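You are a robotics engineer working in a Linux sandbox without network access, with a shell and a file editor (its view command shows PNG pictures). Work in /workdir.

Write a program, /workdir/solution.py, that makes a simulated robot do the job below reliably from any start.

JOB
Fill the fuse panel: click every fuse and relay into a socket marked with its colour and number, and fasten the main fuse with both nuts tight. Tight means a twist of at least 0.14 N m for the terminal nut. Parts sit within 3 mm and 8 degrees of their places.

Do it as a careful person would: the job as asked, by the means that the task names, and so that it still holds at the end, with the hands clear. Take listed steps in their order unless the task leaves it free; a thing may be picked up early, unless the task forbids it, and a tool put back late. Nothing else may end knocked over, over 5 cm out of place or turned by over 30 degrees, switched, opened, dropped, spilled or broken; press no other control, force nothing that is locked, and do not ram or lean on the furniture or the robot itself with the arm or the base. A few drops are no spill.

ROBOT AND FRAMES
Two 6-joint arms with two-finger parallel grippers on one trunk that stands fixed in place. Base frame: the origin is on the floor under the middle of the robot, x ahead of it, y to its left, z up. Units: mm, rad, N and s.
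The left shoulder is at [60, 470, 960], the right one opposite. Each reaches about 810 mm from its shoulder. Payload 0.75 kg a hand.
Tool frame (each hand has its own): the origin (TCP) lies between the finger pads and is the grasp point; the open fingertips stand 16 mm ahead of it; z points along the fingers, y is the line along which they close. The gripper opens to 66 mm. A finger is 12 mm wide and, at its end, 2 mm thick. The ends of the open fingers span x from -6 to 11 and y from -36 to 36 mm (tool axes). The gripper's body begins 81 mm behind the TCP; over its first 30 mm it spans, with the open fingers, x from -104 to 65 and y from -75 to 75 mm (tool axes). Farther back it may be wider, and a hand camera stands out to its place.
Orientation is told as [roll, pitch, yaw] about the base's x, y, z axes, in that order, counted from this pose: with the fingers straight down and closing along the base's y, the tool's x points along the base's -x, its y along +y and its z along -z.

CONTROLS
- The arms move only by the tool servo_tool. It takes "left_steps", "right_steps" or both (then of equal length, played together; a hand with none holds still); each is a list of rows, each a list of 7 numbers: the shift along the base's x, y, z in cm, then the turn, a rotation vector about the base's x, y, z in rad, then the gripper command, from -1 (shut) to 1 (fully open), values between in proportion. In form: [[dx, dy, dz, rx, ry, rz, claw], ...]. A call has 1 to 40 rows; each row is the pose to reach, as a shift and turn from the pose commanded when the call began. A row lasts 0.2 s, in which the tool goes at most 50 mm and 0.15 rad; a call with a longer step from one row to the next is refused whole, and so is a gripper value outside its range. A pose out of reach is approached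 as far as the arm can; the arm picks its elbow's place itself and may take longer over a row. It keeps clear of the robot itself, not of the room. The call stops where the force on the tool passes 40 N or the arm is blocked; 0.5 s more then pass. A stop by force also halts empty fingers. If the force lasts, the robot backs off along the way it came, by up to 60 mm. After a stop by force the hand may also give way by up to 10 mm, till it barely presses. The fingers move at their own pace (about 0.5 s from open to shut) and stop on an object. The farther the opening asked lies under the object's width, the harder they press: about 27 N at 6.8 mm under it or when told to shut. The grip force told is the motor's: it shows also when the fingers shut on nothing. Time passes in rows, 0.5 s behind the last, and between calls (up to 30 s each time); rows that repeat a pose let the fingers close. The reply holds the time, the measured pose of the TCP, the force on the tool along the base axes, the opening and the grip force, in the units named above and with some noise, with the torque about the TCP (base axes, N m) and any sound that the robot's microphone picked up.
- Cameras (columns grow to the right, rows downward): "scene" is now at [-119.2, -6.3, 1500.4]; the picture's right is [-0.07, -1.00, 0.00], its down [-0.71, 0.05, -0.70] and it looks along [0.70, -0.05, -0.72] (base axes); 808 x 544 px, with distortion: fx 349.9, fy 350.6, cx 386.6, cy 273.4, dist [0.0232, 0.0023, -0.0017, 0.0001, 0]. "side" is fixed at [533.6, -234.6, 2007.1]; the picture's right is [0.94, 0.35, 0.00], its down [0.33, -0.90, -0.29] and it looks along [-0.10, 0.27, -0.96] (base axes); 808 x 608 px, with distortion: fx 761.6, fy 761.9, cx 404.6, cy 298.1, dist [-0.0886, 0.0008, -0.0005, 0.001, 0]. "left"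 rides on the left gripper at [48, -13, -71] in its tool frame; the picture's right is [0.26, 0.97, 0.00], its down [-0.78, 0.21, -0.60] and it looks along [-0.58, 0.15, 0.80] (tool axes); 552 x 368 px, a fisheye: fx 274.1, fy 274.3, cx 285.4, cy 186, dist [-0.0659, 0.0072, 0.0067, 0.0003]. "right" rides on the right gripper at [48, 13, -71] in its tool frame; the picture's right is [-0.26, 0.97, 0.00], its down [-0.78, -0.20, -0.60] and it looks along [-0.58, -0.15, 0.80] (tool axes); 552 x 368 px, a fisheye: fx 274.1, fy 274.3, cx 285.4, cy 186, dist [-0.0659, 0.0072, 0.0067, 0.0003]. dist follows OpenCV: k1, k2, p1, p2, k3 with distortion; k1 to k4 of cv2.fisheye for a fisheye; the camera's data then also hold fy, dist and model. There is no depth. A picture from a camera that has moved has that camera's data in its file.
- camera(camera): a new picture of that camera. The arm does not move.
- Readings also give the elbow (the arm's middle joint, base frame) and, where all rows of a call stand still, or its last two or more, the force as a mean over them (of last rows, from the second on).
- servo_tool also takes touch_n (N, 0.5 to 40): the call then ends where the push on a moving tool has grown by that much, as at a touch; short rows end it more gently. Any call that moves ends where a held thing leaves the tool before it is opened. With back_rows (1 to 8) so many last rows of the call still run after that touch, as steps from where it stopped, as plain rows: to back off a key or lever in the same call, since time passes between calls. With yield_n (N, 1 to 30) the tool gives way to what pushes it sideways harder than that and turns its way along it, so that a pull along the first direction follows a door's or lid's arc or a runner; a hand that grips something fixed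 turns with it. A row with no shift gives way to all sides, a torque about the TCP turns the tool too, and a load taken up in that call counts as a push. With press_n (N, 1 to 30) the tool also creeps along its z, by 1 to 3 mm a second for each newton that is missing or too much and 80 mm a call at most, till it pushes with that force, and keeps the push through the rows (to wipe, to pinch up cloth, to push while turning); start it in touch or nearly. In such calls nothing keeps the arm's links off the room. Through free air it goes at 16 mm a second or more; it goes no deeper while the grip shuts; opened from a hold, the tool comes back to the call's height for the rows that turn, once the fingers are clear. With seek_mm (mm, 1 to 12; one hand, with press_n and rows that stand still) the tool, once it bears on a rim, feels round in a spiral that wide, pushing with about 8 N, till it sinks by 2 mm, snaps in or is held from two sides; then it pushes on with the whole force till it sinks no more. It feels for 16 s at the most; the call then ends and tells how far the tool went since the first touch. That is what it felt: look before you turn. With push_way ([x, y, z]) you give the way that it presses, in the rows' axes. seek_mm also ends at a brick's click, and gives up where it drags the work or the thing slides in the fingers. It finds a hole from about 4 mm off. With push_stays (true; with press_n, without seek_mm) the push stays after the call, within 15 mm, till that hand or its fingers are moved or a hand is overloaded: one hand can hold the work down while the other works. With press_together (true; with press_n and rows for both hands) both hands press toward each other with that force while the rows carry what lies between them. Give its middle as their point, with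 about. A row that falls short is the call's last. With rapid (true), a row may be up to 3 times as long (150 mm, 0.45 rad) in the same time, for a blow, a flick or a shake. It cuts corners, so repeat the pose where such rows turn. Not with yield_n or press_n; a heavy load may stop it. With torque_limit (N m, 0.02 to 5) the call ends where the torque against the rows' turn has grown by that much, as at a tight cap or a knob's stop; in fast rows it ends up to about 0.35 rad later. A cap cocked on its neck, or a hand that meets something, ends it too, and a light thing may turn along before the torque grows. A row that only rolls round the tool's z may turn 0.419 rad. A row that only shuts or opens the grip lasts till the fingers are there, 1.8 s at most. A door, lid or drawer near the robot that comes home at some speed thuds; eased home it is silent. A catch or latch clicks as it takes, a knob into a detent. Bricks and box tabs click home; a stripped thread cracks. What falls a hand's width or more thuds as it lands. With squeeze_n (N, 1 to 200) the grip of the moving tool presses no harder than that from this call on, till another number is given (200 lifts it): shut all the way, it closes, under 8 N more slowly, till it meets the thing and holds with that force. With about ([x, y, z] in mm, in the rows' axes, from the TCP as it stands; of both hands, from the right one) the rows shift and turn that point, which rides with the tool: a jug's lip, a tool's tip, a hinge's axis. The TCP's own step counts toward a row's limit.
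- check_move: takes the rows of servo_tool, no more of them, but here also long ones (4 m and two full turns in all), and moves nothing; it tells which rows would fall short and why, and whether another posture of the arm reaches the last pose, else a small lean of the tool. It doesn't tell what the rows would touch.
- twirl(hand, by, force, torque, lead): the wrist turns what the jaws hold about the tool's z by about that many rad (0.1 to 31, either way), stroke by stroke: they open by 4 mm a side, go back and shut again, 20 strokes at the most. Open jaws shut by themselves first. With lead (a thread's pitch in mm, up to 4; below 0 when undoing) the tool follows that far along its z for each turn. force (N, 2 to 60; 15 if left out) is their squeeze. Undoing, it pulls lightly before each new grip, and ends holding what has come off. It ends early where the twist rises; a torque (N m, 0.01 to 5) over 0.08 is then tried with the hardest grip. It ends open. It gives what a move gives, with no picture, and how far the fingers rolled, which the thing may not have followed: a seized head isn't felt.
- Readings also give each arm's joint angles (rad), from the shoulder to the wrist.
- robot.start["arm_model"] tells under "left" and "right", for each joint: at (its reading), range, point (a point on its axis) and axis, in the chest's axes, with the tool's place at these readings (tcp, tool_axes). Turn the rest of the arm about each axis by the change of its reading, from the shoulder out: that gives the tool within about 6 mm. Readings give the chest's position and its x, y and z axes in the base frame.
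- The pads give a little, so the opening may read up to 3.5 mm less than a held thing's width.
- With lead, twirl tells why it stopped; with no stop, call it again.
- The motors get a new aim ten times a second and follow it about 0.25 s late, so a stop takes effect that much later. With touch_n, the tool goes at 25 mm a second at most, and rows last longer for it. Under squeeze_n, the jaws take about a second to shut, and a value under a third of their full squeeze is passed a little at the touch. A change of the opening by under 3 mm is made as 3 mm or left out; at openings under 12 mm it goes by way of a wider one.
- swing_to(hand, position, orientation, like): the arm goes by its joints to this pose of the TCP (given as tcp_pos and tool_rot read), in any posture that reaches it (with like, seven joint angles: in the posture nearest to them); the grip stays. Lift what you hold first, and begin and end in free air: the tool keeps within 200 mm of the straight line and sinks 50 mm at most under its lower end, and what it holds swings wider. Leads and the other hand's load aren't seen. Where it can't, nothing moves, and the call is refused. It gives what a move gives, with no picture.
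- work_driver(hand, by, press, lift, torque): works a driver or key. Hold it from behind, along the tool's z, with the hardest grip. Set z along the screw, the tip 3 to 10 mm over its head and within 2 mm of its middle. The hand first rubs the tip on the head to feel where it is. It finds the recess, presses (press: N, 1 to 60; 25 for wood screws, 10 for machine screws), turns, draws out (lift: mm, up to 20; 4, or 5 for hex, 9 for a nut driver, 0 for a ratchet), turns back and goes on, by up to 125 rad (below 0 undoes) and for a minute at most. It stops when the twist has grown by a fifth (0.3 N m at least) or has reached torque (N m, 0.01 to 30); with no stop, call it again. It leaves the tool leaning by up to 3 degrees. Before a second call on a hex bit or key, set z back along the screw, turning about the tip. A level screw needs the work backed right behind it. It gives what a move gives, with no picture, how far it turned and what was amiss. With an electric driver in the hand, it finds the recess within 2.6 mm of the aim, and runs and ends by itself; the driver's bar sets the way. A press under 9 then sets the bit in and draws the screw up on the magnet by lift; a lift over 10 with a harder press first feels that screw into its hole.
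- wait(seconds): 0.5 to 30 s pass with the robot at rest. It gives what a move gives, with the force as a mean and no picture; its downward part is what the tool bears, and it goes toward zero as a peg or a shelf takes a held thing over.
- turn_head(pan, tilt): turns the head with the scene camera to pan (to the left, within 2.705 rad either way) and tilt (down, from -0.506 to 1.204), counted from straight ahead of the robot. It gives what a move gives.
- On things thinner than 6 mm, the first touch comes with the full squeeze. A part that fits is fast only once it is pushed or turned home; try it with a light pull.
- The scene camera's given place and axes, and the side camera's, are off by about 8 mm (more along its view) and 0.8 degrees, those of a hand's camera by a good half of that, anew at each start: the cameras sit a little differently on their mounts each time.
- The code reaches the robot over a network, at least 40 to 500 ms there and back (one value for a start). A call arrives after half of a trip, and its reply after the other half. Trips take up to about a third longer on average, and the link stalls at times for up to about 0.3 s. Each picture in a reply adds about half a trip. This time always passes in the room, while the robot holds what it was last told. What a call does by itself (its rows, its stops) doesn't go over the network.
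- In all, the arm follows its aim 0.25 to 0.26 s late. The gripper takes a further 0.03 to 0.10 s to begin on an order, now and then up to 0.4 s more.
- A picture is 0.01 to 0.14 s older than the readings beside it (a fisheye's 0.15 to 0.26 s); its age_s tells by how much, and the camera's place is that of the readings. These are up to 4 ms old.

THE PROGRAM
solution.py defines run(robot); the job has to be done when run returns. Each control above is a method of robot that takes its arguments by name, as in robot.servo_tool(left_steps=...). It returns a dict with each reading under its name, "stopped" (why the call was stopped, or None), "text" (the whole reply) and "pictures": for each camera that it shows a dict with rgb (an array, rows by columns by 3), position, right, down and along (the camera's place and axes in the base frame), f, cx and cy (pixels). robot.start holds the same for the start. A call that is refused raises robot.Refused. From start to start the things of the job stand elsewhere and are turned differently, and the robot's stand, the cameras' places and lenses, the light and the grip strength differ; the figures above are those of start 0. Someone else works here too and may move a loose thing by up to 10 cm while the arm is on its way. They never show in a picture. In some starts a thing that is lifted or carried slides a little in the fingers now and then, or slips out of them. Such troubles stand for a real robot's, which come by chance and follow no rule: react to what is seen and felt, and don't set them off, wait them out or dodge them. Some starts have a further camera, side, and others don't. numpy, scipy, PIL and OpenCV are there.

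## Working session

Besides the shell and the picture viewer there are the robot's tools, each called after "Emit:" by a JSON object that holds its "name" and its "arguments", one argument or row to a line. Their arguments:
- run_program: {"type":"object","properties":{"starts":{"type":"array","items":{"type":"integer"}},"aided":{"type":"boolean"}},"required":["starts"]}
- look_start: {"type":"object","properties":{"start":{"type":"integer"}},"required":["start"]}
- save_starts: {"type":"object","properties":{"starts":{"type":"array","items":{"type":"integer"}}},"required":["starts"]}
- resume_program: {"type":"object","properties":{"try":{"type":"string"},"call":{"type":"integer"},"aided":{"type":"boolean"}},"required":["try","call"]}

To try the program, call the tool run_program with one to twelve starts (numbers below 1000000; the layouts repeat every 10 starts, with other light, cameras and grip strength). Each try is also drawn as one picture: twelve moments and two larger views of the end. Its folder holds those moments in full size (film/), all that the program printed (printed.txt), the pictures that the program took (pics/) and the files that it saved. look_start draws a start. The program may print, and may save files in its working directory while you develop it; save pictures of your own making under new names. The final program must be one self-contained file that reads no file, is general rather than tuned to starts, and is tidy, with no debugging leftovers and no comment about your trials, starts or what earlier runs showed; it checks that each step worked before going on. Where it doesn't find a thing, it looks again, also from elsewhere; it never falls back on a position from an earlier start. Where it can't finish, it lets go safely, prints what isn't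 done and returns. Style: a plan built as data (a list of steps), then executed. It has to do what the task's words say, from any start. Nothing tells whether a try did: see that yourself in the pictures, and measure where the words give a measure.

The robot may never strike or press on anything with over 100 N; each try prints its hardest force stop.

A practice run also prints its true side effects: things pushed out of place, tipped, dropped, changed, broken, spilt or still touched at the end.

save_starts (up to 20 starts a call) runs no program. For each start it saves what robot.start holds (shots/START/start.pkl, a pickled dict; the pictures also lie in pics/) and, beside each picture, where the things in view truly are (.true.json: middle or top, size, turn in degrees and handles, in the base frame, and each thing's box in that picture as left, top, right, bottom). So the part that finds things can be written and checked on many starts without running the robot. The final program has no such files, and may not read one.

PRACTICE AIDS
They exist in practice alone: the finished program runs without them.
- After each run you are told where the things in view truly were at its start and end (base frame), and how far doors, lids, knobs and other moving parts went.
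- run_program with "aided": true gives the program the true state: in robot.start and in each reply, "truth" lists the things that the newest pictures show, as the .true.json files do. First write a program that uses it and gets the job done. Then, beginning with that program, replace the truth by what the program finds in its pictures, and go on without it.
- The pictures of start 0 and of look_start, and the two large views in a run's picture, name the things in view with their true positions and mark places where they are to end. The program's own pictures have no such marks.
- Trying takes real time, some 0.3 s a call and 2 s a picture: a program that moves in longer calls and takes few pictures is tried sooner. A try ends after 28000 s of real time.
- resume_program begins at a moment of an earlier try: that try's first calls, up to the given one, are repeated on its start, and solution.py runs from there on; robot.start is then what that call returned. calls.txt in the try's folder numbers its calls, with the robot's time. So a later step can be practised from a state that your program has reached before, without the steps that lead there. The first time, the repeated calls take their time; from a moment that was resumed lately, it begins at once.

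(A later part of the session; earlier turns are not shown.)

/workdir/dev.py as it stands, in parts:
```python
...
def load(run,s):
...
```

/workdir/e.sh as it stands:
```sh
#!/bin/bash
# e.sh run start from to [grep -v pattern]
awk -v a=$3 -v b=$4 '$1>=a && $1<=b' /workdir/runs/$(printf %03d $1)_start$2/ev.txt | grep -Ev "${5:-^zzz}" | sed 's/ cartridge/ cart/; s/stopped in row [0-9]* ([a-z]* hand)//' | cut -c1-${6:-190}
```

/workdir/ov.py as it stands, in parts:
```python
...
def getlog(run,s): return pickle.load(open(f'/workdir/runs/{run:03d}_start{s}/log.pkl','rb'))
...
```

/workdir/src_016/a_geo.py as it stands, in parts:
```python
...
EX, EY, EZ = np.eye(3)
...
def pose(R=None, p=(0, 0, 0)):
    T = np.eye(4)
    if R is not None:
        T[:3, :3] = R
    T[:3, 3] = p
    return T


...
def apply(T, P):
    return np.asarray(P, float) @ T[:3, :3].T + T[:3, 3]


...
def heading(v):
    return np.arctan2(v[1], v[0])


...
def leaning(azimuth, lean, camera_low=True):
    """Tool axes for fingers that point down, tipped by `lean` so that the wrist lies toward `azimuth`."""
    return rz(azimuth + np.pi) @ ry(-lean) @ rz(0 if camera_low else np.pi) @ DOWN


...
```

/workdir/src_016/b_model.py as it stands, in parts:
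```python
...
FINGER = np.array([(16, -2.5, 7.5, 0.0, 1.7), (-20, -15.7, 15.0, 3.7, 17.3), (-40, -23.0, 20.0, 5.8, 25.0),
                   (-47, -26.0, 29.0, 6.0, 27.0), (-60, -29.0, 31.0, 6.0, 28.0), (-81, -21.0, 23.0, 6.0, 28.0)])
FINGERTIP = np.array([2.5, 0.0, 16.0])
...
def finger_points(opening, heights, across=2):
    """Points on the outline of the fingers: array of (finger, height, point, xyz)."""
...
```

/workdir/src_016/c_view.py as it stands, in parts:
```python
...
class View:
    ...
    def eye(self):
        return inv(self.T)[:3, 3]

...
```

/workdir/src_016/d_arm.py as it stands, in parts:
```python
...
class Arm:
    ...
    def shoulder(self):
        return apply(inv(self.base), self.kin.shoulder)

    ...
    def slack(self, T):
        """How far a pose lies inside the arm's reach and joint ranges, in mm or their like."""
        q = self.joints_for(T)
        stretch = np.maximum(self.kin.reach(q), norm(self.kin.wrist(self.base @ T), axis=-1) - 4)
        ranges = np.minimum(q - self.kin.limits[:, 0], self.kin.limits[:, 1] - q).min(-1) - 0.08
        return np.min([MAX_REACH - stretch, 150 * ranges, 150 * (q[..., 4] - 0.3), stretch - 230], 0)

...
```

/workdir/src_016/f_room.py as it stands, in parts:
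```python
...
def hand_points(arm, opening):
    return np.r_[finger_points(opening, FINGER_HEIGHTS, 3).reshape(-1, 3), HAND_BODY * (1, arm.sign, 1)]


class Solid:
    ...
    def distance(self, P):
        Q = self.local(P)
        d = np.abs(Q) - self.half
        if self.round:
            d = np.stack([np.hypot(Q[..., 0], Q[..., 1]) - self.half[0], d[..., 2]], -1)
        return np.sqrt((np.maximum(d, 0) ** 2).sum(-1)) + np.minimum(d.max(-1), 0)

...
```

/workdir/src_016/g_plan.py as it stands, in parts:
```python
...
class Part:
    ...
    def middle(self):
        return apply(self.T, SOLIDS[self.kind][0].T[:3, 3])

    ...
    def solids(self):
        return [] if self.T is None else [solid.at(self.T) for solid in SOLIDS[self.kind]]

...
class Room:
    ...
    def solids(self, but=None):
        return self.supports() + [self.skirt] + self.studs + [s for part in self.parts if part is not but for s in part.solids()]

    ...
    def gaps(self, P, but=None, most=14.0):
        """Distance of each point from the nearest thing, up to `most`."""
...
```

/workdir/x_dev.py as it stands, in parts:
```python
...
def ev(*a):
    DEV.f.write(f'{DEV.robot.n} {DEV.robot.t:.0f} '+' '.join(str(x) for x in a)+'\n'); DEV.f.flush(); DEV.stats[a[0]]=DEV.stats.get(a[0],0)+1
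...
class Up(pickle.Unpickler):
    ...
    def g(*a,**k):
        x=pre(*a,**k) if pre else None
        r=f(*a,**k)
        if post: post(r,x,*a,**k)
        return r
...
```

```bash
cd /workdir && ./e.sh 16 33 295 349 'stock|undetected' 170; ./e.sh 16 33 700 808 'stock|undetected|detect' 170
```

```text
297 731 press blue blade lean52l az91 1.1,-1.1,14.0 -0.3,-0.5,-0.3 => 0.5,0.9,4.6 -4.1,-2.3,-0.2   F -5,2,-0 sank
298 734 HEARD snap
299 735 press blue blade lean48l az90 0.5,0.9,4.6 -4.1,-2.3,-0.2 => 0.5,1.2,-0.9 -0.4,0.2,0.5 CLICK plain F -9,4,31 
299 735 release blue blade -47.1,48.5,-7.9 -0.4,-0.6,-179.5
301 739 STEP click a blade into socket 2
301 739 DRAG yellow blade 126,71,-25
301 739 dragplan 6.9 lean47l az138 -6,60,0 sl1
303 747 track yellow blade 51/67 0.5,0.3,1.0 0.0,-0.2,-2.4 panel 44/75 -0.4,0.2,-0.5
308 759 FIND yellow blade 119,106,-24
313 776 TRACKFAIL yellow blade 12/175 0.6,-1.2,0.5 0.0,0.0,-1.2 panel 247/258 0.4,0.7,0.6
313 776 detect yellow blade 1.25 127,71,-24 0.00,1.00,0.00
313 776 found 127,71,-24 0.00,1.00,0.00 True
313 776 dragged 127,71,-24
313 776 DRAG yellow blade 127,71,-24
313 776 dragplan 6.4 lean47l az138 -6,60,0 sl8
315 789 track yellow blade 47/60 -1.0,0.2,-0.1 0.1,-0.2,-2.6 panel 75/99 -0.2,0.6,1.2
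319 796 FIND yellow blade 127,53,-24
323 804 track black main 90/120 8.6,-5.6,-1.1 -0.1,-0.1,-6.4 panel 358/374 -0.8,-0.2,0.8
323 804 found 130,67,-24 0.01,1.00,0.00 True
323 804 dragged 130,67,-24
323 804 DRAG yellow blade 130,67,-24
323 804 dragplan 7.4 lean47l az133 -7,70,0 sl2
325 816 track yellow blade 49/67 -0.2,0.3,-0.9 -0.0,-0.1,-1.6 panel 69/96 -0.6,0.1,1.2
330 828 FIND yellow blade 124,110,-25
335 844 TRACKFAIL yellow blade 14/174 -0.2,5.7,-0.7 -0.0,0.0,-0.8 panel 238/247 -1.2,-1.3,-0.7
335 844 detect yellow blade 1.26 132,65,-24 0.00,1.00,0.00
335 844 found 132,65,-24 0.00,1.00,0.00 True
335 844 dragged 132,65,-24
335 844 DRAG yellow blade 132,65,-24
335 844 dragplan 7.3 lean47l az138 -7,70,0 sl2
337 856 track yellow blade 62/82 0.2,1.5,-0.1 0.1,-0.1,0.3 panel 40/61 -0.5,0.5,1.4
342 867 FIND yellow blade 123,104,-24
347 885 TRACKFAIL yellow blade 16/175 -1.4,-2.9,-0.4 -0.0,-0.0,0.0 panel 246/257 -1.4,-1.1,-0.7
347 885 detect yellow blade 1.24 131,67,-24 0.00,1.00,0.00
347 885 found 131,67,-24 0.00,1.00,0.00 True
347 885 dragged 131,67,-24
347 885 TROUBLE the yellow blade does not come within reach
347 885 BACKOFF op 65.7
349 892 FAILED click a blade into socket 2 the yellow blade does not come within reach
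349 892 STEP click a blade into socket 1
349 892 pick green blade left 34 -41,291,-26 lean0h az89 sl72 -> -34,246,-7 lean0l az-42 
701 1675 gauge pink cart 35/40 d-1.2 n1 0.1,0.0,-0.2 -0.0,0.2,0.0 op 10.8 panel 101/108 -2.2,-0.6,-0.1
703 1685 HEARD snap
704 1686 press pink cart lean27h az175 1.4,-0.5,11.5 -0.3,-0.3,0.0 => 2.2,1.2,0.8 -2.6,-4.2,0.0 CLICK  F -6,5,-5 sank
704 1686 release pink cart 9.4,108.9,-10.2 6.6,-4.0,-179.8
706 1689 STEP click a blade into socket 2
706 1689 DRAG yellow blade 131,67,-24
706 1689 dragplan 58.9 lean52l az133 -20,35,0 sl0
708 1699 track yellow blade 65/84 1.1,1.1,-1.0 -0.2,-0.0,-0.4 
713 1710 FIND yellow blade 115,87,-25
719 1722 TRACKFAIL yellow blade 43/201 -0.3,-1.0,-1.3 0.0,0.0,0.2 panel 137/142 -2.0,-0.7,-1.1
719 1722 found 129,70,-25 -0.00,1.00,0.00 True
719 1722 dragged 129,70,-25
719 1722 DRAG yellow blade 129,70,-25
719 1722 dragplan 58.9 lean52l az133 -15,26,0 sl3
721 1735 track yellow blade 70/86 -0.1,1.8,-0.7 -0.1,-0.1,-0.3 
726 1745 FIND yellow blade 116,87,-26
732 1758 TRACKFAIL yellow blade 64/222 6.9,-4.8,-1.9 0.0,-0.1,-0.4 panel 134/140 -2.2,-0.6,-0.6
732 1758 found 127,72,-25 -0.00,1.00,-0.00 True
732 1758 dragged 127,72,-25
732 1758 DRAG yellow blade 127,72,-25
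732 1758 dragplan 7.9 lean47l az127 -6,60,0 sl2
734 1772 track yellow blade 40/53 0.2,1.6,0.0 -0.0,-0.1,-1.0 
739 1783 FIND yellow blade 114,100,-25
744 1801 TRACKFAIL yellow blade 20/153 -8.0,-1.4,0.4 0.0,0.0,5.4 panel 126/130 -1.3,-1.1,-0.4
744 1801 found 126,73,-25 0.00,1.00,-0.00 True
744 1801 dragged 126,73,-25
744 1801 DRAG yellow blade 126,73,-25
744 1801 dragplan 58.3 lean52l az127 -9,29,0 sl8
746 1812 track yellow blade 37/39 -0.5,1.5,-0.6 -0.1,-0.0,-0.4 
751 1822 FIND yellow blade 114,89,-25
756 1841 TRACKFAIL yellow blade 42/178 5.1,-3.8,0.1 0.0,0.0,1.9 panel 136/136 -1.8,-1.5,0.1
756 1841 found 125,75,-25 -0.00,1.00,-0.00 True
756 1841 dragged 125,75,-25
756 1841 TROUBLE the yellow blade does not come within reach
756 1841 BACKOFF op 65.7
758 1847 FAILED click a blade into socket 2 the yellow blade does not come within reach
758 1847 STEP click a blade into socket 2
758 1847 DRAG yellow blade 125,75,-25
758 1847 dragplan 57.9 lean49l az127 -12,38,0 sl5
760 1856 track yellow blade 45/50 -0.6,1.5,-0.4 -0.1,0.0,-1.3 
765 1866 FIND yellow blade 110,95,-25
770 1884 TRACKFAIL yellow blade 30/135 -1.2,-1.4,-2.2 0.0,0.0,2.4 panel 144/147 -1.6,-1.1,-0.3
770 1884 found 124,77,-25 0.00,1.00,-0.00 True
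770 1884 dragged 124,77,-25
770 1884 DRAG yellow blade 124,77,-25
770 1884 dragplan 9.5 lean45l az144 -5,50,0 sl2
772 1897 track yellow blade 59/71 1.6,-0.4,-0.1 0.3,0.3,0.9 
777 1908 FIND yellow blade 118,102,-25
782 1924 found 114,119,-25 -0.00,1.00,-0.01 True
782 1924 dragged 114,119,-25
782 1924 DRAG yellow blade 114,119,-25
782 1924 dragplan 4.9 lean42l az153 6,19,0 sl13
784 1935 track yellow blade 58/67 -1.9,1.6,0.3 -0.0,0.2,-0.1 
789 1944 FIND yellow blade 112,126,-24
793 1952 TRACKFAIL yellow blade 81/164 1.1,0.5,5.4 0.1,0.0,-0.3 
793 1952 track black main 86/118 -2.6,1.2,0.6 -0.1,-0.1,0.7 
793 1952 found 116,129,-27 0.00,1.00,0.00 True
793 1952 dragged 116,129,-27
793 1952 DRAG yellow blade 116,129,-27
793 1952 dragplan 55.3 lean40h az148 -10,2,0 sl17
795 1960 track yellow blade 48/61 -1.8,2.6,0.9 0.0,-0.0,-1.6 
800 1969 FIND yellow blade 107,134,-26
806 1975 track black main 82/115 1.2,-2.6,-0.2 -0.1,-0.1,-2.3 panel 50/50 -1.8,0.6,-1.6
806 1975 found 107,134,-26 0.00,1.00,0.00 True
806 1975 dragged 107,134,-26
806 1975 TROUBLE the yellow blade does not come within reach
806 1975 BACKOFF op 65.7
808 1982 FAILED click a blade into socket 2 the yellow blade does not come within reach
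808 1982 STEP put the main fuse on its studs
808 1982 pick black main left 25 -25,169,-5 lean25h az74 sl48 -> -109,-15,-30 lean24h az180 
```

```bash
cd /workdir && python t39.py 16 33 301 309; python t39.py 16 33 770 778; cat t39.py; cat ov.py | head -60; ls runs/016_start33 runs/016_start33/film | head -40
```

```text
301 servo_tool left 738.6 [529.5, 85.0, 872.6] [0.04, -0.819, -1.588] F [-0.1, -0.3, -5.9] op 46.7 ('rows 5', array([ 2.76, -1.41, 40.91, -0.01, -0.02,  0.  ,  0.42])) 
302 servo_tool left 746.8 [682.4, 73.2, 861.3] [-0.37, -0.791, -0.201] F [2.2, -0.9, 2.9] op 65.7 ('rows 12', array([147.76, -11.42, -31.57,  -0.18,   0.3 ,   1.06,   1.  ])) 
303 camera left None None None F None op None  
304 servo_tool left 750.8 [681.0, 73.9, 840.9] [-0.368, -0.791, -0.239] F [2.3, -2.0, 3.2] op 65.7 ('rows 7', array([  2.53,   6.3 , -20.73,   0.01,  -0.  ,  -0.03,   1.  ])) 
305 servo_tool left 752.9 [681.0, 73.9, 839.6] [-0.365, -0.789, -0.246] F [4.4, -2.7, 7.6] op 65.5 ('rows 6', array([ -5.76,  -0.02, -15.11,   0.02,   0.03,  -0.  ,   1.  ])) 
306 servo_tool left 756.1 [673.7, 131.7, 836.1] [-0.371, -0.778, -0.236] F [16.3, -9.3, -2.4] op 65.9 ('rows 12', array([-1.56, 61.93, 18.39, -0.  , -0.03,  0.01,  1.  ])) 
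307 swing_to left 757.1 [673.4, 131.7, 836.3] [-0.375, -0.777, -0.232] F [-3.6, 0.3, 1.4] op 65.7  
308 servo_tool left 758.9 [674.5, 131.5, 857.5] [-0.373, -0.777, -0.232] F [-0.1, 0.2, -5.1] op 65.7 ('rows 5', array([ 1.96, -1.02, 36.36, -0.02, -0.02,  0.  ,  1.  ])) 
309 servo_tool left 764.9 [641.1, 130.6, 903.6] [0.017, 0.687, -3.054] F [-5.2, 5.2, -0.1] op 65.7 ('rows 25', array([-39.41,  -1.74,  23.6 ,   1.96,  -0.75,  -2.02,   1.  ])) 
770 camera left None None None F None op None  
771 servo_tool left 1897.0 [718.0, 144.2, 850.6] [0.045, -0.806, -0.66] F [-17.7, 6.5, 2.6] op 65.7 ('rows 25', array([ 52.53, -57.31, -32.35,   1.45,  -1.54,  -1.88,   1.  ])) 
772 camera left None None None F None op None  
773 servo_tool left 1899.8 [720.8, 144.2, 832.9] [0.047, -0.812, -0.641] F [-6.3, 3.7, 2.4] op 65.7 ('rows 7', array([  1.79,   0.04, -21.15,  -0.  ,   0.01,   0.02,   1.  ])) 
774 servo_tool left 1901.8 [719.1, 144.4, 830.7] [0.033, -0.801, -0.633] F [-11.8, 5.9, 8.7] op 65.7 ('rows 6', array([ -5.77,   5.72, -20.94,   0.03,   0.04,  -0.  ,   1.  ])) 
775 servo_tool left 1904.6 [711.5, 186.9, 830.2] [0.037, -0.805, -0.649] F [13.3, -7.0, 0.8] op 65.9 ('rows 10', array([-0.22, 52.03, 18.35, -0.  , -0.03,  0.  ,  1.  ])) 
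776 swing_to left 1905.7 [711.4, 187.3, 830.5] [0.035, -0.802, -0.646] F [2.1, 0.1, 0.4] op 65.7  
777 servo_tool left 1907.5 [710.1, 187.9, 849.3] [0.033, -0.796, -0.646] F [4.3, -0.6, -5.7] op 65.7 ('rows 5', array([ 1.21, -0.18, 34.24, -0.01, -0.01,  0.01,  1.  ])) 
778 servo_tool left 1913.0 [640.2, 132.0, 903.6] [0.003, 0.686, -3.06] F [6.5, -4.1, -2.2] op 65.7 ('rows 23', array([-76.35, -57.89,  47.47,   1.86,  -0.52,  -1.78,   1.  ])) 
from ov import *
run,s,a,b=map(int,sys.argv[1:5]); L=getlog(run,s)
for c in L['log']:
    if a<=c['n']<=b:
        r=c['r']; h='left' if 'left_steps' in c['args'] or c['args'].get('camera')=='left' or c['args'].get('hand')=='left' else 'right'
        st=c['args'].get(h+'_steps')
        print(c['n'],c['name'],h,r.get('t'),r.get(h+'_tcp_pos'),r.get(h+'_tool_rot'),'F',r.get(h+'_contact_force'),'op',r.get(h+'_opening'),'' if st is None else ('rows %d'%len(st),np.round(np.array(st[-1])*(10,10,10,1,1,1,1),2)),r.get('heard') or '')
from dev import *
import os,re
def getlog(run,s): return pickle.load(open(f'/workdir/runs/{run:03d}_start{s}/log.pkl','rb'))
def getview(run,s,m):
    d=f'/workdir/runs/{run:03d}_start{s}/pics/'
    calls=[int(l.split()[0]) for l in open(d+'../calls.txt') if 'camera' in l]; pics=sorted((f[:-4] for f in glob.glob(d+'*.png') if not os.path.basename(f).startswith('000_') and re.match(r'\d+_(left|right|scene|side)\.png',os.path.basename(f))),key=lambda f:int(os.path.basename(f).split('_')[0]))
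    v=View(loadpic(pics[calls.index(m['n'])-len(calls)])); v.bare=v.hidden.copy(); v.q,v.opening,v.neutral,v.T,v.tool,v.h,v.n=m['q'],m['opening'],m['neutral'],m['T'],m['tool'],m['h'],m['n']; v.mount=m['mount']; v.meta=m
    for finger in apply(inv(v.mount), finger_points(v.opening, FINGER[:, 0])[:, :, :4]):
        for a, b in zip(finger, finger[1:]): v.hidden |= v.cover(np.r_[a, b])
    return v
def views(run,s,ns):
    L=getlog(run,s); M={m['n']:m for m in L['V']}; return [getview(run,s,M[n]) for n in ns]
def overlay(v,k=2,panel=True):
    im=cv2.resize(v.rgb,None,fx=k,fy=k,interpolation=cv2.INTER_CUBIC)
    if panel:
        P=np.concatenate([LABEL_EDGES]+SOCKET_EDGES)[:,0]; P=P[apply(v.T,P)[:,2]>5]; draw(v,P,im,k,(0,255,255),1)
    for kind,T,g,n in v.meta['fits'][-1:]:
        e=part_edges(kind,apply(inv(T),v.eye)); draw(v,apply(T,e[:,0]),im,k,(255,0,255),1)
    cv2.putText(im,str(v.n),(5,20),0,.7,(255,255,255),2)
    return im
def crop(v,half=26,px=420,fit=-1,T=None,kind=None):
    if T is None: kind,T,g,n=v.meta['fits'][fit]
    c=apply(T,(0,0,5)); im,pr=zoom(v,c,half,px,up=-v.T[1,:3]); e=part_edges(kind,apply(inv(T),v.eye))
    dots(im,pr(apply(T,e[:,0])),r=1); cv2.putText(im,str(v.n),(5,20),0,.7,(255,255,255),2); return im
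if __name__=='__main__':
    run,s=int(sys.argv[2]),int(sys.argv[3]); V=views(run,s,[int(x) for x in sys.argv[4:]])
    if sys.argv[1]=='full': save('o',grid([overlay(v,1.5 if len(V)>1 else 2.5) for v in V],min(2,len(V))))
    else: save('o',grid([crop(v) for v in V],min(4,len(V))))
def survey_views(run,s):
    ev=[l.split() for l in open(f'/workdir/runs/{run:03d}_start{s}/ev.txt')]
    a=[int(e[0]) for e in ev if e[2:]==['STEP','find','the','parts']][0]; b=[int(e[0]) for e in ev if e[2]=='stock'][0]
    L=getlog(run,s); return [getview(run,s,m) for m in L['V'] if a<m['n']<=b]
runs/016_start33:
c0.pkl
c110.pkl
c1121.pkl
c1354.pkl
c144.pkl
c175.pkl
c207.pkl
c239.pkl
c269.pkl
c28.pkl
c301.pkl
c349.pkl
c385.pkl
c404.pkl
c443.pkl
c476.pkl
c5.pkl
c519.pkl
c52.pkl
c552.pkl
c595.pkl
c629.pkl
c663.pkl
c706.pkl
c758.pkl
c808.pkl
c849.pkl
calls.txt
ev.txt
film
film.png
log.pkl
pics
printed.txt
solution.py

runs/016_start33/film:
00_0s.png
01_64s.png
```

```bash
cd /workdir && python ov.py full 16 33 303 312 772 779
```

```text
Traceback (most recent call last):
  File "/workdir/ov.py", line 26, in <module>
    run,s=int(sys.argv[2]),int(sys.argv[3]); V=views(run,s,[int(x) for x in sys.argv[4:]])
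                                               ~~~~~^^^^^^^^^^^^^^^^^^^^^^^^^^^^^^^^^^^^^^
  File "/workdir/ov.py", line 12, in views
    L=getlog(run,s); M={m['n']:m for m in L['V']}; return [getview(run,s,M[n]) for n in ns]
                                                                         ~^^^
KeyError: 312
```

View /workdir/v/o.png

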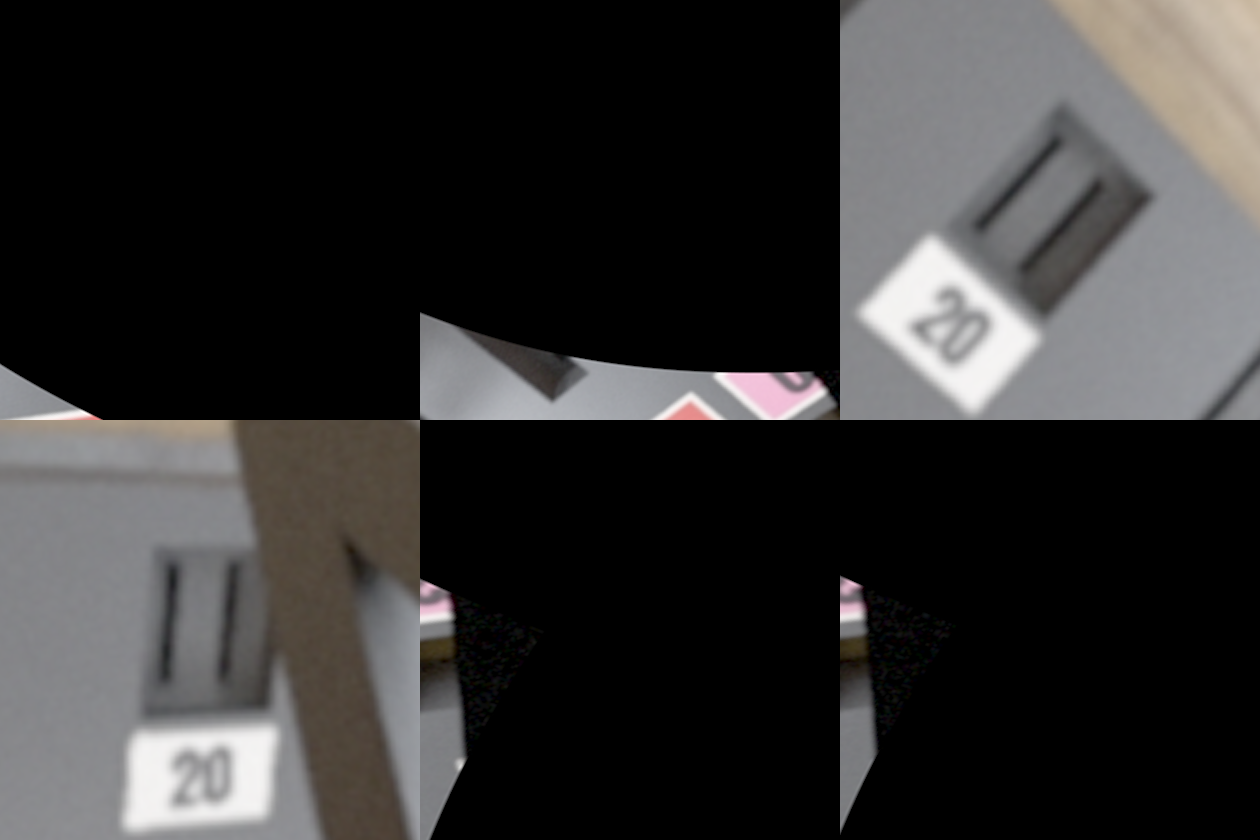

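```bash
cd /workdir && grep camera runs/016_start33/calls.txt | awk '$1>=300 && $1<=320 || $1>=770 && $1<=808{printf $1" "}'; echo; python ov.py full 16 33 303 311 772 779
```

```text
303 310 313 315 770 772 779 782 784 791 793 795 802 804 806 Traceback (most recent call last):
  File "/workdir/ov.py", line 26, in <module>
    run,s=int(sys.argv[2]),int(sys.argv[3]); V=views(run,s,[int(x) for x in sys.argv[4:]])
                                               ~~~~~^^^^^^^^^^^^^^^^^^^^^^^^^^^^^^^^^^^^^^
  File "/workdir/ov.py", line 12, in views
    L=getlog(run,s); M={m['n']:m for m in L['V']}; return [getview(run,s,M[n]) for n in ns]
                                                                         ~^^^
KeyError: 311
```

```bash
cd /workdir && python ov.py full 16 33 303 313 772 806
```

```text
(no output)
```

View /workdir/v/o.png

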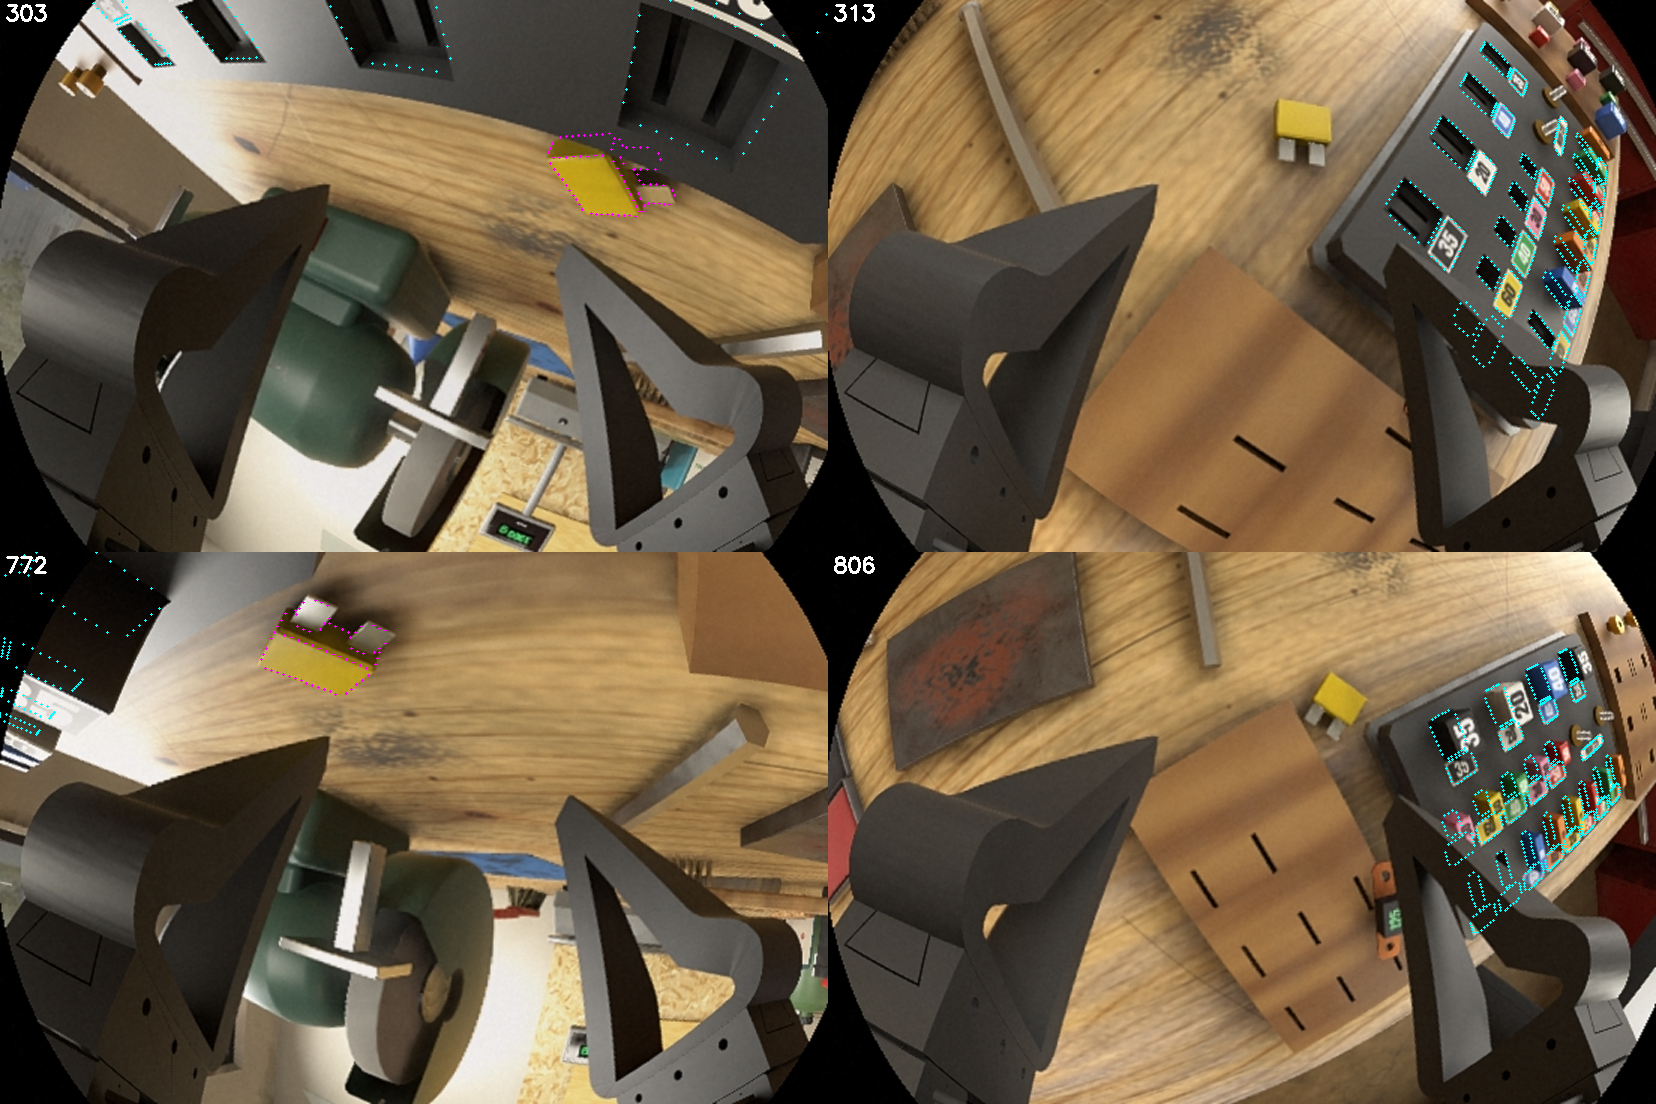

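```bash
cd /workdir && cat dev.py | head -40; cat t53.py | head -40; cat t27.py | head -50
```

```text
import pickle, json, glob, sys, time
for _f in sorted(glob.glob('/workdir/src/[a-y]_*.py')): exec(compile(open(_f).read(),_f,'exec'))
np.set_printoptions(suppress=True,linewidth=180)
def save(n,im): cv2.imwrite(f'/workdir/v/{n}.png',np.ascontiguousarray(np.clip(np.nan_to_num(im),0,255).astype(np.uint8)[...,::-1] if im.ndim==3 else im))
def grid(ims,n):
    ims=[np.clip(np.nan_to_num(i),0,255).astype(np.uint8) for i in ims]; h=max(i.shape[0] for i in ims); w=max(i.shape[1] for i in ims)
    ims=[np.pad(i,((0,h-i.shape[0]),(0,w-i.shape[1]),(0,0))) for i in ims]
    while len(ims)%n: ims.append(ims[0]*0)
    return np.vstack([np.hstack(ims[i:i+n]) for i in range(0,len(ims),n)])
def start(s): return pickle.load(open(f'/workdir/shots/{s}/start.pkl','rb'))
def loadpic(path):
    p=json.load(open(path+'.json')); p['rgb']=cv2.imread(path+'.png')[...,::-1].copy(); return p
class FakeRobot:
    def __init__(s,n): s.start=start(n)
def fat(d):
    v=View.__new__(View); v.__dict__.update(d); v.raw=v.__dict__.pop("rgb")
    r,c=np.indices(v.rgb.shape[:2]); v.bare=np.hypot(c-v.c[0],r-v.c[1])>.99*v.f[0] if v.fisheye else np.zeros(r.shape,bool); v.hidden=v.bare.copy(); v.likeness={}; return v
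def loadarm(s,h,state):
    a=Arm(FakeRobot(s if s<20 else s%10),h); a.__dict__.update(state); return a
def load(run,s):
    D=pickle.load(open(f'/workdir/runs/{run:03d}_start{s}/log.pkl','rb'))
    D['V']=[fat(v) for v in D['V']]; D['arms']={h:loadarm(s,h,a) for h,a in D['arms'].items()}
    for v in D['V']:
        if hasattr(v,'h'): T,tool=v.T,v.tool; D['arms'][v.h].locate(v); v.T,v.tool=T,tool
    for h in D['arms']:
        V=[v for v in D['V'] if getattr(v,'h',0)==h]
        if V and getattr(V[0],'neutral',None) is None and any(v.tag=='cal' for v in V):
            g=panel_grey([v for v in V if v.tag=='cal'])
            for v in V: v.neutral=g
    return D
CENTRE={s:((478,132) if s in(1,4,6,7,8,9) else (573,31) if s==3 else (530,82)) for s in range(10)}
def true_parts(s):
    parts=[]
    for t in truth(s%10):
        k=t['name'].split(); kind='main' if k[0]=='main' else k[1]; c=np.array(t['centre'])-(*CENTRE[s%10],830); yaw=np.radians(t['yaw'])
        if kind=='blade': T=pose(rz(yaw)@ry(np.pi/2)@rz(np.pi/2),c+(0,0,.5))@shift(0,0,-5)
        elif kind=='main': T=pose(rz(yaw),c-(0,0,7))
        else: T=pose(rz(yaw+np.pi/2),(*c[:2],-25 if kind=='cartridge' else -11))
        parts.append(Part(kind,'black' if kind=='main' else k[0],T))
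    g=[p for p in parts if p.name=='green cartridge'][0]; F=pose(g.T[:3,:3],g.T[:3,3]*(1,1,0))
from ov import *
import warnings,resource; warnings.simplefilter('ignore')
N=pickle.load(open('v/neutral.pkl','rb')); ims=[]
for a in sys.argv[1:]:
    run,s,name=a.split(':'); run,s=int(run),int(s); V=survey_views(run,s)
    for v in V: v.neutral=N[s][v.h]
    room=Room(); room.labels=[{'g':'green','y':'yellow','b':'blue','o':'orange','r':'red','p':'pink','k':'black','w':'white'}[c] for c in 'gyboyrgopygprkwbk']
    room.holders=[h for h in (find_holder(V,sg,room) for sg in(1,-1)) if h]
    TP,_=true_parts(s); q=[q for q in TP if q.name.replace(' ','_')==name]; q=min(q,key=lambda q:q.middle[2] if q.kind!='blade' else q.middle[1]); p=Part(q.kind,q.colour); room.parts=[p]
    masks=[unexplained(v,room,p.colour,p) for v in V]
    B=blobs(V,room,'green' if p.kind=='main' else p.colour,masks); place=min(B,key=lambda b:norm(b-q.middle)); print(q.middle.round(),place.round(),[i for i,b in enumerate(B) if b is place])
    o=Outline(p.kind,p.colour,place,V,masks,room); ways=o.level(None); print([round(float(w[0]),2) for w in ways]); t=time.time(); F=[measure(p,o,room,w,True) for w in ways]+[measure(p,o,room,w,False) for w in o.tipped()]; m,T,l=max(F,key=first); print(np.round([f[0] for f in F],2),l,T[2,:3].round(2),time.time()-t)
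    for v in (o.views*4)[:4]:
        im,pr=zoom(v,q.middle,50,330,up=-v.T[1,:3]); im=255*(np.clip(im,0,255)/255)**.7; dots(im,pr(apply(T,part_edges(p.kind,apply(inv(T),v.eye))[:,0])),r=1); ims.append(im)
save('o',grid(ims,4))
from t20 import *
def desc(l):
    o=l.arm.side[0].upper()+str(l.width)
    for P in (l.source,l.target):
        T=P@l.G; o+=' %d%s'%(np.degrees(np.arccos(-T[2,2])),'h' if T[2,0]>0 else 'l')
    return o+('' if l.last else ' @%d,%d'%tuple(l.target[:2,3]))
order=[7,6,5,4,3,2,1,0,16,15,14,13,12,11,10,9,8]
if __name__=='__main__':
 for s in map(int,sys.argv[1:]):
    D,S,room=full(s); arms=list(D['arms'].values()); out=[]; t=time.time()
    for a in arms: a.local=np.eye(4)
    jobs=[(SOCKETS[i][0],room.labels[i],shift(*SOCKETS[i][1],-POCKET[SOCKETS[i][0]]),i) for i in order]+[('main','black',MAIN_HOME,'m')]+[('nut','brass',shift(*st,13),'n') for st in STUDS]
    for kind,col,goal,i in jobs:
        c=[(route(room,arms,p,alike(kind,goal)),p) for p in room.parts if p.kind==kind and p.colour==col and p.home is None]
        (legs,cost),p=min(c,key=lambda x:x[0][1])
        if legs is None or cost>(16 if kind=='blade' else 11) or len(legs)>2: out.append(f'{i}:{cost:.0f} '+(' > '.join(desc(l) for l in legs) if legs else 'NONE'))
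        else: pass
        for n in range(3):
            if legs is not None: break
            t1=time.time(); c,T,w=plan_drag(room,arms[0],p); out.append(f'drag {p.middle.round()} {c:.1f} '+('' if T is None else f'{w.round()} lean{np.degrees(np.arccos(-T[2,2])):.0f} sl{arms[0].slack(T):.0f} {time.time()-t1:.0f}s'))
            if T is None: break
            p.T=shift(w)@p.T; legs,cost=route(room,arms,p,alike(kind,goal)); out.append(f'{cost:.0f} '+(' > '.join(desc(l) for l in legs) if legs else 'NONE'))
        p.T=p.home=goal
    print(s,round(time.time()-t),'s; '+'; '.join(out))
    for n in [p for p in room.parts if p.kind=='nut']:
        a,G,az,op=plan_strokes(room,arms,n); print('  nut',n.T[1,3],a.side,round(np.arccos(-G[2,2]),2),'h' if G[2,0]>0 else 'l',len(az),op)
```

```bash
cd /workdir && cat > ck.py <<'EOF'
from dev import *
_G=globals()
class Up(pickle.Unpickler):
    def persistent_load(s,p): return None if p=='robot' else _G[p[2:]]
def ck(run,s,n): return Up(open(f'/workdir/runs/{run:03d}_start{s}/c{n}.pkl','rb')).load()[0]
def tdesc(T): return 'lean%.0f%s az%.0f'%(np.degrees(np.arccos(np.clip(-T[2,2],-1,1))),'h' if T[2,0]>0 else 'l',np.degrees(heading(-T[:3,2])))
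EOF
cat > t59.py <<'EOF'
from ck import *
job=ck(16,33,301); room=job.room; arm=job.arms[0]; arm.local=np.eye(4)
p=[p for p in room.parts if p.name=='yellow blade' and p.home is None][0]
print(arm.kin.links, p.middle.round(1), 'pins az',np.degrees(heading(-p.T[:3,2])), 'shoulder az',np.degrees(heading(arm.shoulder-p.middle)),arm.shoulder.round())
print('area',room.area.T[:3,3],room.area.half,[ (h.T[:3,3].round(),np.degrees(heading(h.T[:3,0])).round()) for h in room.holders])
# best slack and clearance for a symmetrical pinch, by azimuth and lean
for low in (True,False):
  print('low' if low else 'high')
  for az in range(100,180,10):
    row=[]
    for lean in range(30,66,5):
        R=leaning(np.radians(az),np.radians(lean),low); T=pose(R,p.middle+(0,0,0)-R@(FINGERTIP-0.5*EZ))
        pts=hand_points(arm,39); g=room.gaps(apply(T,pts),p,20.)-np.interp(-pts[:,2],(-16,-5,70),(0,2,7))
        row.append('%4.0f/%3.0f/%3.0f'%(arm.slack(T),g[pts[:,2]>-30].min(),g[pts[:,2]<=-30].min()))
    print(az,' '.join(row))
EOF
python t59.py
```

```text
[305.82336405 299.92459052 199.74336034] [126.2  71.5 -24.6] pins az 124.94978421033275 shoulder az 149.8794183117135 [-510.  441.  130.]
area [ 30.   73.5 155. ] [170.  406.5 245. ] [(array([  4., 215., -21.]), np.float64(-0.0)), (array([  -6., -239.,  -21.]), np.float64(177.0))]
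low
100  -77/ -0/ -1  -68/ -2/  1  -60/ -5/  0  -53/ -7/ -8  -47/ -7/-16  -42/ -7/-13  -46/ -7/-16  -50/ -8/-24
110  -63/ -3/  7  -51/ -4/  4  -41/ -5/  0  -35/ -9/ -8  -38/-12/-16  -42/-13/-13  -46/-13/-18  -36/-13/-24
120  -51/ -5/  8  -37/ -6/  4  -32/ -7/  0  -35/ -9/ -8  -19/-12/-10  -10/-16/-16   -7/-17/-19   -7/-15/-24
130  -42/ -5/  8  -29/ -7/  2  -32/ -8/  0  -10/ -9/ -5   -0/-12/-10    5/-16/-16    7/-18/-19    6/-15/-24
140  -37/ -4/  7  -29/ -6/ -1  -16/ -7/-10    0/ -9/-13    8/-12/-13  -10/-16/-17  -20/-18/-19  -15/-15/-24
150  -35/ -2/  7  -29/ -4/ -1  -11/ -5/-10    3/ -9/-19    0/-12/-16  -25/-16/-20  -48/-18/-19  -31/-15/-24
160  -37/  1/  7  -29/ -2/ -1  -16/ -5/-10    0/ -9/-19    8/-12/-16  -10/-15/-22  -20/-16/-19  -15/-15/-24
170  -42/  2/  7  -29/ -2/ -1  -32/ -5/-10  -10/ -7/-19   -0/ -9/-16    5/-10/-22    7/-11/-19    6/-12/-24
high
100  -75/ -2/ -0  -66/ -6/ -0  -58/ -7/ -5  -51/ -8/-15  -45/ -8/-11  -43/ -8/-23  -47/ -8/-36  -51/ -9/-28
110  -60/ -5/  4  -48/ -6/ -0  -38/-10/ -5  -36/-13/-15  -40/-14/-14  -44/-14/-23  -40/-13/-36  -34/-12/-28
120  -47/ -7/  4  -34/ -8/ -0  -33/-10/ -5  -36/-13/-15  -14/-17/-14   -8/-17/-23   -6/-13/-36   -7/-14/-28
130  -38/ -8/  4  -30/ -9/ -0  -24/-10/ -5   -5/-13/-15    2/-17/-14    6/-17/-23    7/-13/-36    6/-14/-28
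140  -32/ -8/  4  -30/ -9/ -0   -8/-10/ -5    4/-13/-15    6/-17/-14  -13/-17/-23  -21/-13/-36  -14/-14/-28
150  -30/ -6/  4  -30/ -7/ -0  -25/-10/ -5  -25/-13/-15  -24/-17/-14  -29/-17/-23  -50/-13/-36  -28/-14/-28
160  -32/ -3/  4  -30/ -6/ -0   -8/-10/-13    4/-13/-18    6/-17/-20  -12/-17/-23  -20/-13/-36  -13/-12/-28
170  -38/ -2/  4  -30/ -6/ -0  -26/-10/-13   -5/-12/-18    2/-13/-20    5/-14/-23    6/-13/-36    6/ -9/-28
```

```bash
cd /workdir && cat >> t59.py <<'EOF'
R=leaning(np.radians(140),np.radians(45),True); T=pose(R,p.middle-R@(FINGERTIP-0.5*EZ)); pts=hand_points(arm,39); P=apply(T,pts)
for s in room.solids(p):
    d=s.distance(P)
    if d.min()<8: print(s.T[:3,3].round(),s.half,d.min().round(1),pts[d.argmin()].round())
for q in room.parts: print(q.name,None if q.T is None else q.middle.round(),q.home is not None)
EOF
python t59.py | tail -28
```

```text
130  -38/ -8/  4  -30/ -9/ -0  -24/-10/ -5   -5/-13/-15    2/-17/-14    6/-17/-23    7/-13/-36    6/-14/-28
140  -32/ -8/  4  -30/ -9/ -0   -8/-10/ -5    4/-13/-15    6/-17/-14  -13/-17/-23  -21/-13/-36  -14/-14/-28
150  -30/ -6/  4  -30/ -7/ -0  -25/-10/ -5  -25/-13/-15  -24/-17/-14  -29/-17/-23  -50/-13/-36  -28/-14/-28
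160  -32/ -3/  4  -30/ -6/ -0   -8/-10/-13    4/-13/-18    6/-17/-20  -12/-17/-23  -20/-13/-36  -13/-12/-28
170  -38/ -2/  4  -30/ -6/ -0  -26/-10/-13   -5/-12/-18    2/-13/-20    5/-14/-23    6/-13/-36    6/ -9/-28
[150.   0. -60.] [750. 900.  30.] 1.5 [  8. -20.  16.]
[  0.   0. -15.] [ 83. 124.  15.] -6.5 [ 66. -26. -66.]
[  0.   0. -25.] [ 86. 127.   5.] 6.0 [ 13. -32. -10.]
green blade [-48. -69.   4.] True
yellow blade [126.  71. -25.] False
blue blade [-48.  47.   4.] True
orange blade [-48. -98.   4.] True
yellow blade [-48. -11.   4.] True
red blade [-48. -40.   4.] True
green blade [-41. 291. -26.] False
orange blade [-48.  18.   4.] True
pink cartridge [ -26. -190.  -10.] False
yellow cartridge [  23. -289.  -12.] False
green cartridge [ -82. -236.  -11.] False
pink cartridge [ -31. -287.  -11.] False
red cartridge [  28. -192.  -10.] False
black relay [ -84. -284.    1.] False
white relay [  25. -241.    0.] False
blue relay [ -80. -188.    0.] False
black relay [ -28. -238.    0.] False
black main [-33. 168.  -5.] False
brass nut [  79. -213.   -1.] False
brass nut [  76. -273.   -1.] False
```

```bash
cd /workdir && grep -c DRAG runs/01[2-6]*/ev.txt | grep -v ':0'; cat > t60.py <<'EOF'
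from ov import *
for a in sys.argv[1:]:
    run,s=map(int,a.split(':')); L=getlog(run,s); C={c['n']:c for c in L['log']}; V={m['n']:m for m in L['V']}
    E=[l.split() for l in open(f'/workdir/runs/{run:03d}_start{s}/ev.txt')]
    D=[e for e in E if e[2] in('DRAG','dragged','dragplan')]
    for i,e in enumerate(D):
        if e[2]!='DRAG' or i+2>=len(D) or D[i+2][2]!='dragged': continue
        n=int(e[0]); cams=[k for k in range(n+1,n+6) if k in V]; m=V[cams[0]]; h=m['h']; k=cams[0]
        rs=[C[j]['r'] for j in range(k+1,k+5)]
        p0=np.array(e[-1].split(','),float); p1=np.array(D[i+2][3].split(','),float)
        T=m['tool']; fp=apply(T,finger_points(66,FINGER[:1,0]).reshape(-1,3)); lo=fp[fp[:,2].argmin()]
        print(a,n,e[3],D[i+1][4:7],'ytilt %.0f'%np.degrees(np.arcsin(T[2,1])),'moved',(p1-p0)[:2],'z',[r[h+'_tcp_pos'][2] for r in rs],'Fz',[r[h+'_contact_force'][2] for r in rs],'low-p',(lo-p0).round())
EOF
python t60.py 16:33
```

```text
runs/014_start20/ev.txt:8
runs/014_start24/ev.txt:4
runs/014_start25/ev.txt:4
runs/014_start27/ev.txt:4
runs/014_start28/ev.txt:6
runs/015_start30/ev.txt:2
runs/015_start33/ev.txt:16
runs/015_start34/ev.txt:12
runs/015_start38/ev.txt:1
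runs/016_start33/ev.txt:12
16:33 301 yellow ['lean47l', 'az138', '-6,60,0'] ytilt -16 moved [1. 0.] z [840.9, 839.6, 836.1, 836.3] Fz [3.2, 7.6, -2.4, 1.4] low-p [ 0. -0. 26.]
16:33 313 yellow ['lean47l', 'az138', '-6,60,0'] ytilt -16 moved [ 3. -4.] z [840.1, 834.9, 836.3, 855.6] Fz [3.8, 6.1, 0.5, -5.2] low-p [-6.  7. 24.]
16:33 323 yellow ['lean47l', 'az133', '-7,70,0'] ytilt -16 moved [ 2. -2.] z [844.5, 838.6, 837.2, 837.9] Fz [3.2, 7.0, -1.1, -0.1] low-p [-5.  6. 25.]
16:33 335 yellow ['lean47l', 'az138', '-7,70,0'] ytilt -16 moved [-1.  2.] z [840.3, 839.7, 834.4, 835.8] Fz [3.3, 6.8, -3.3, -0.7] low-p [-3.  4. 27.]
16:33 706 yellow ['lean52l', 'az133', '-20,35,0'] ytilt -34 moved [-2.  3.] z [847.4, 846.0, 837.0, 837.1] Fz [3.4, 8.6, -3.4, 1.4] low-p [ 6. 11. 27.]
16:33 719 yellow ['lean52l', 'az133', '-15,26,0'] ytilt -34 moved [-2.  2.] z [846.8, 845.8, 836.9, 837.0] Fz [4.0, 9.1, -3.1, 0.9] low-p [ 7. 12. 27.]
16:33 732 yellow ['lean47l', 'az127', '-6,60,0'] ytilt -31 moved [-1.  1.] z [845.5, 844.6, 836.5, 836.8] Fz [4.1, 7.9, -1.1, -0.4] low-p [-12.   0.  26.]
16:33 744 yellow ['lean52l', 'az127', '-9,29,0'] ytilt -33 moved [-1.  2.] z [845.7, 844.7, 835.9, 836.1] Fz [5.0, 8.3, -2.0, 0.3] low-p [-4.  6. 25.]
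16:33 758 yellow ['lean49l', 'az127', '-12,38,0'] ytilt -32 moved [-1.  2.] z [845.8, 844.6, 836.5, 837.0] Fz [3.6, 8.7, -2.5, -0.6] low-p [-3.  6. 24.]
16:33 770 yellow ['lean45l', 'az144', '-5,50,0'] ytilt 0 moved [-10.  42.] z [832.9, 830.7, 830.2, 830.5] Fz [2.4, 8.7, 0.8, 0.4] low-p [ 4.  9. 25.]
16:33 782 yellow ['lean42l', 'az153', '6,19,0'] ytilt -29 moved [ 2. 10.] z [847.7, 846.5, 846.5, 846.9] Fz [3.8, 8.8, 2.0, 0.3] low-p [-1.  0. 27.]
16:33 793 yellow ['lean40h', 'az148', '-10,2,0'] ytilt -14 moved [-9.  5.] z [835.7, 834.6, 835.1, 835.2] Fz [3.7, 8.7, 2.3, 0.6] low-p [-2.  0. 25.]
```

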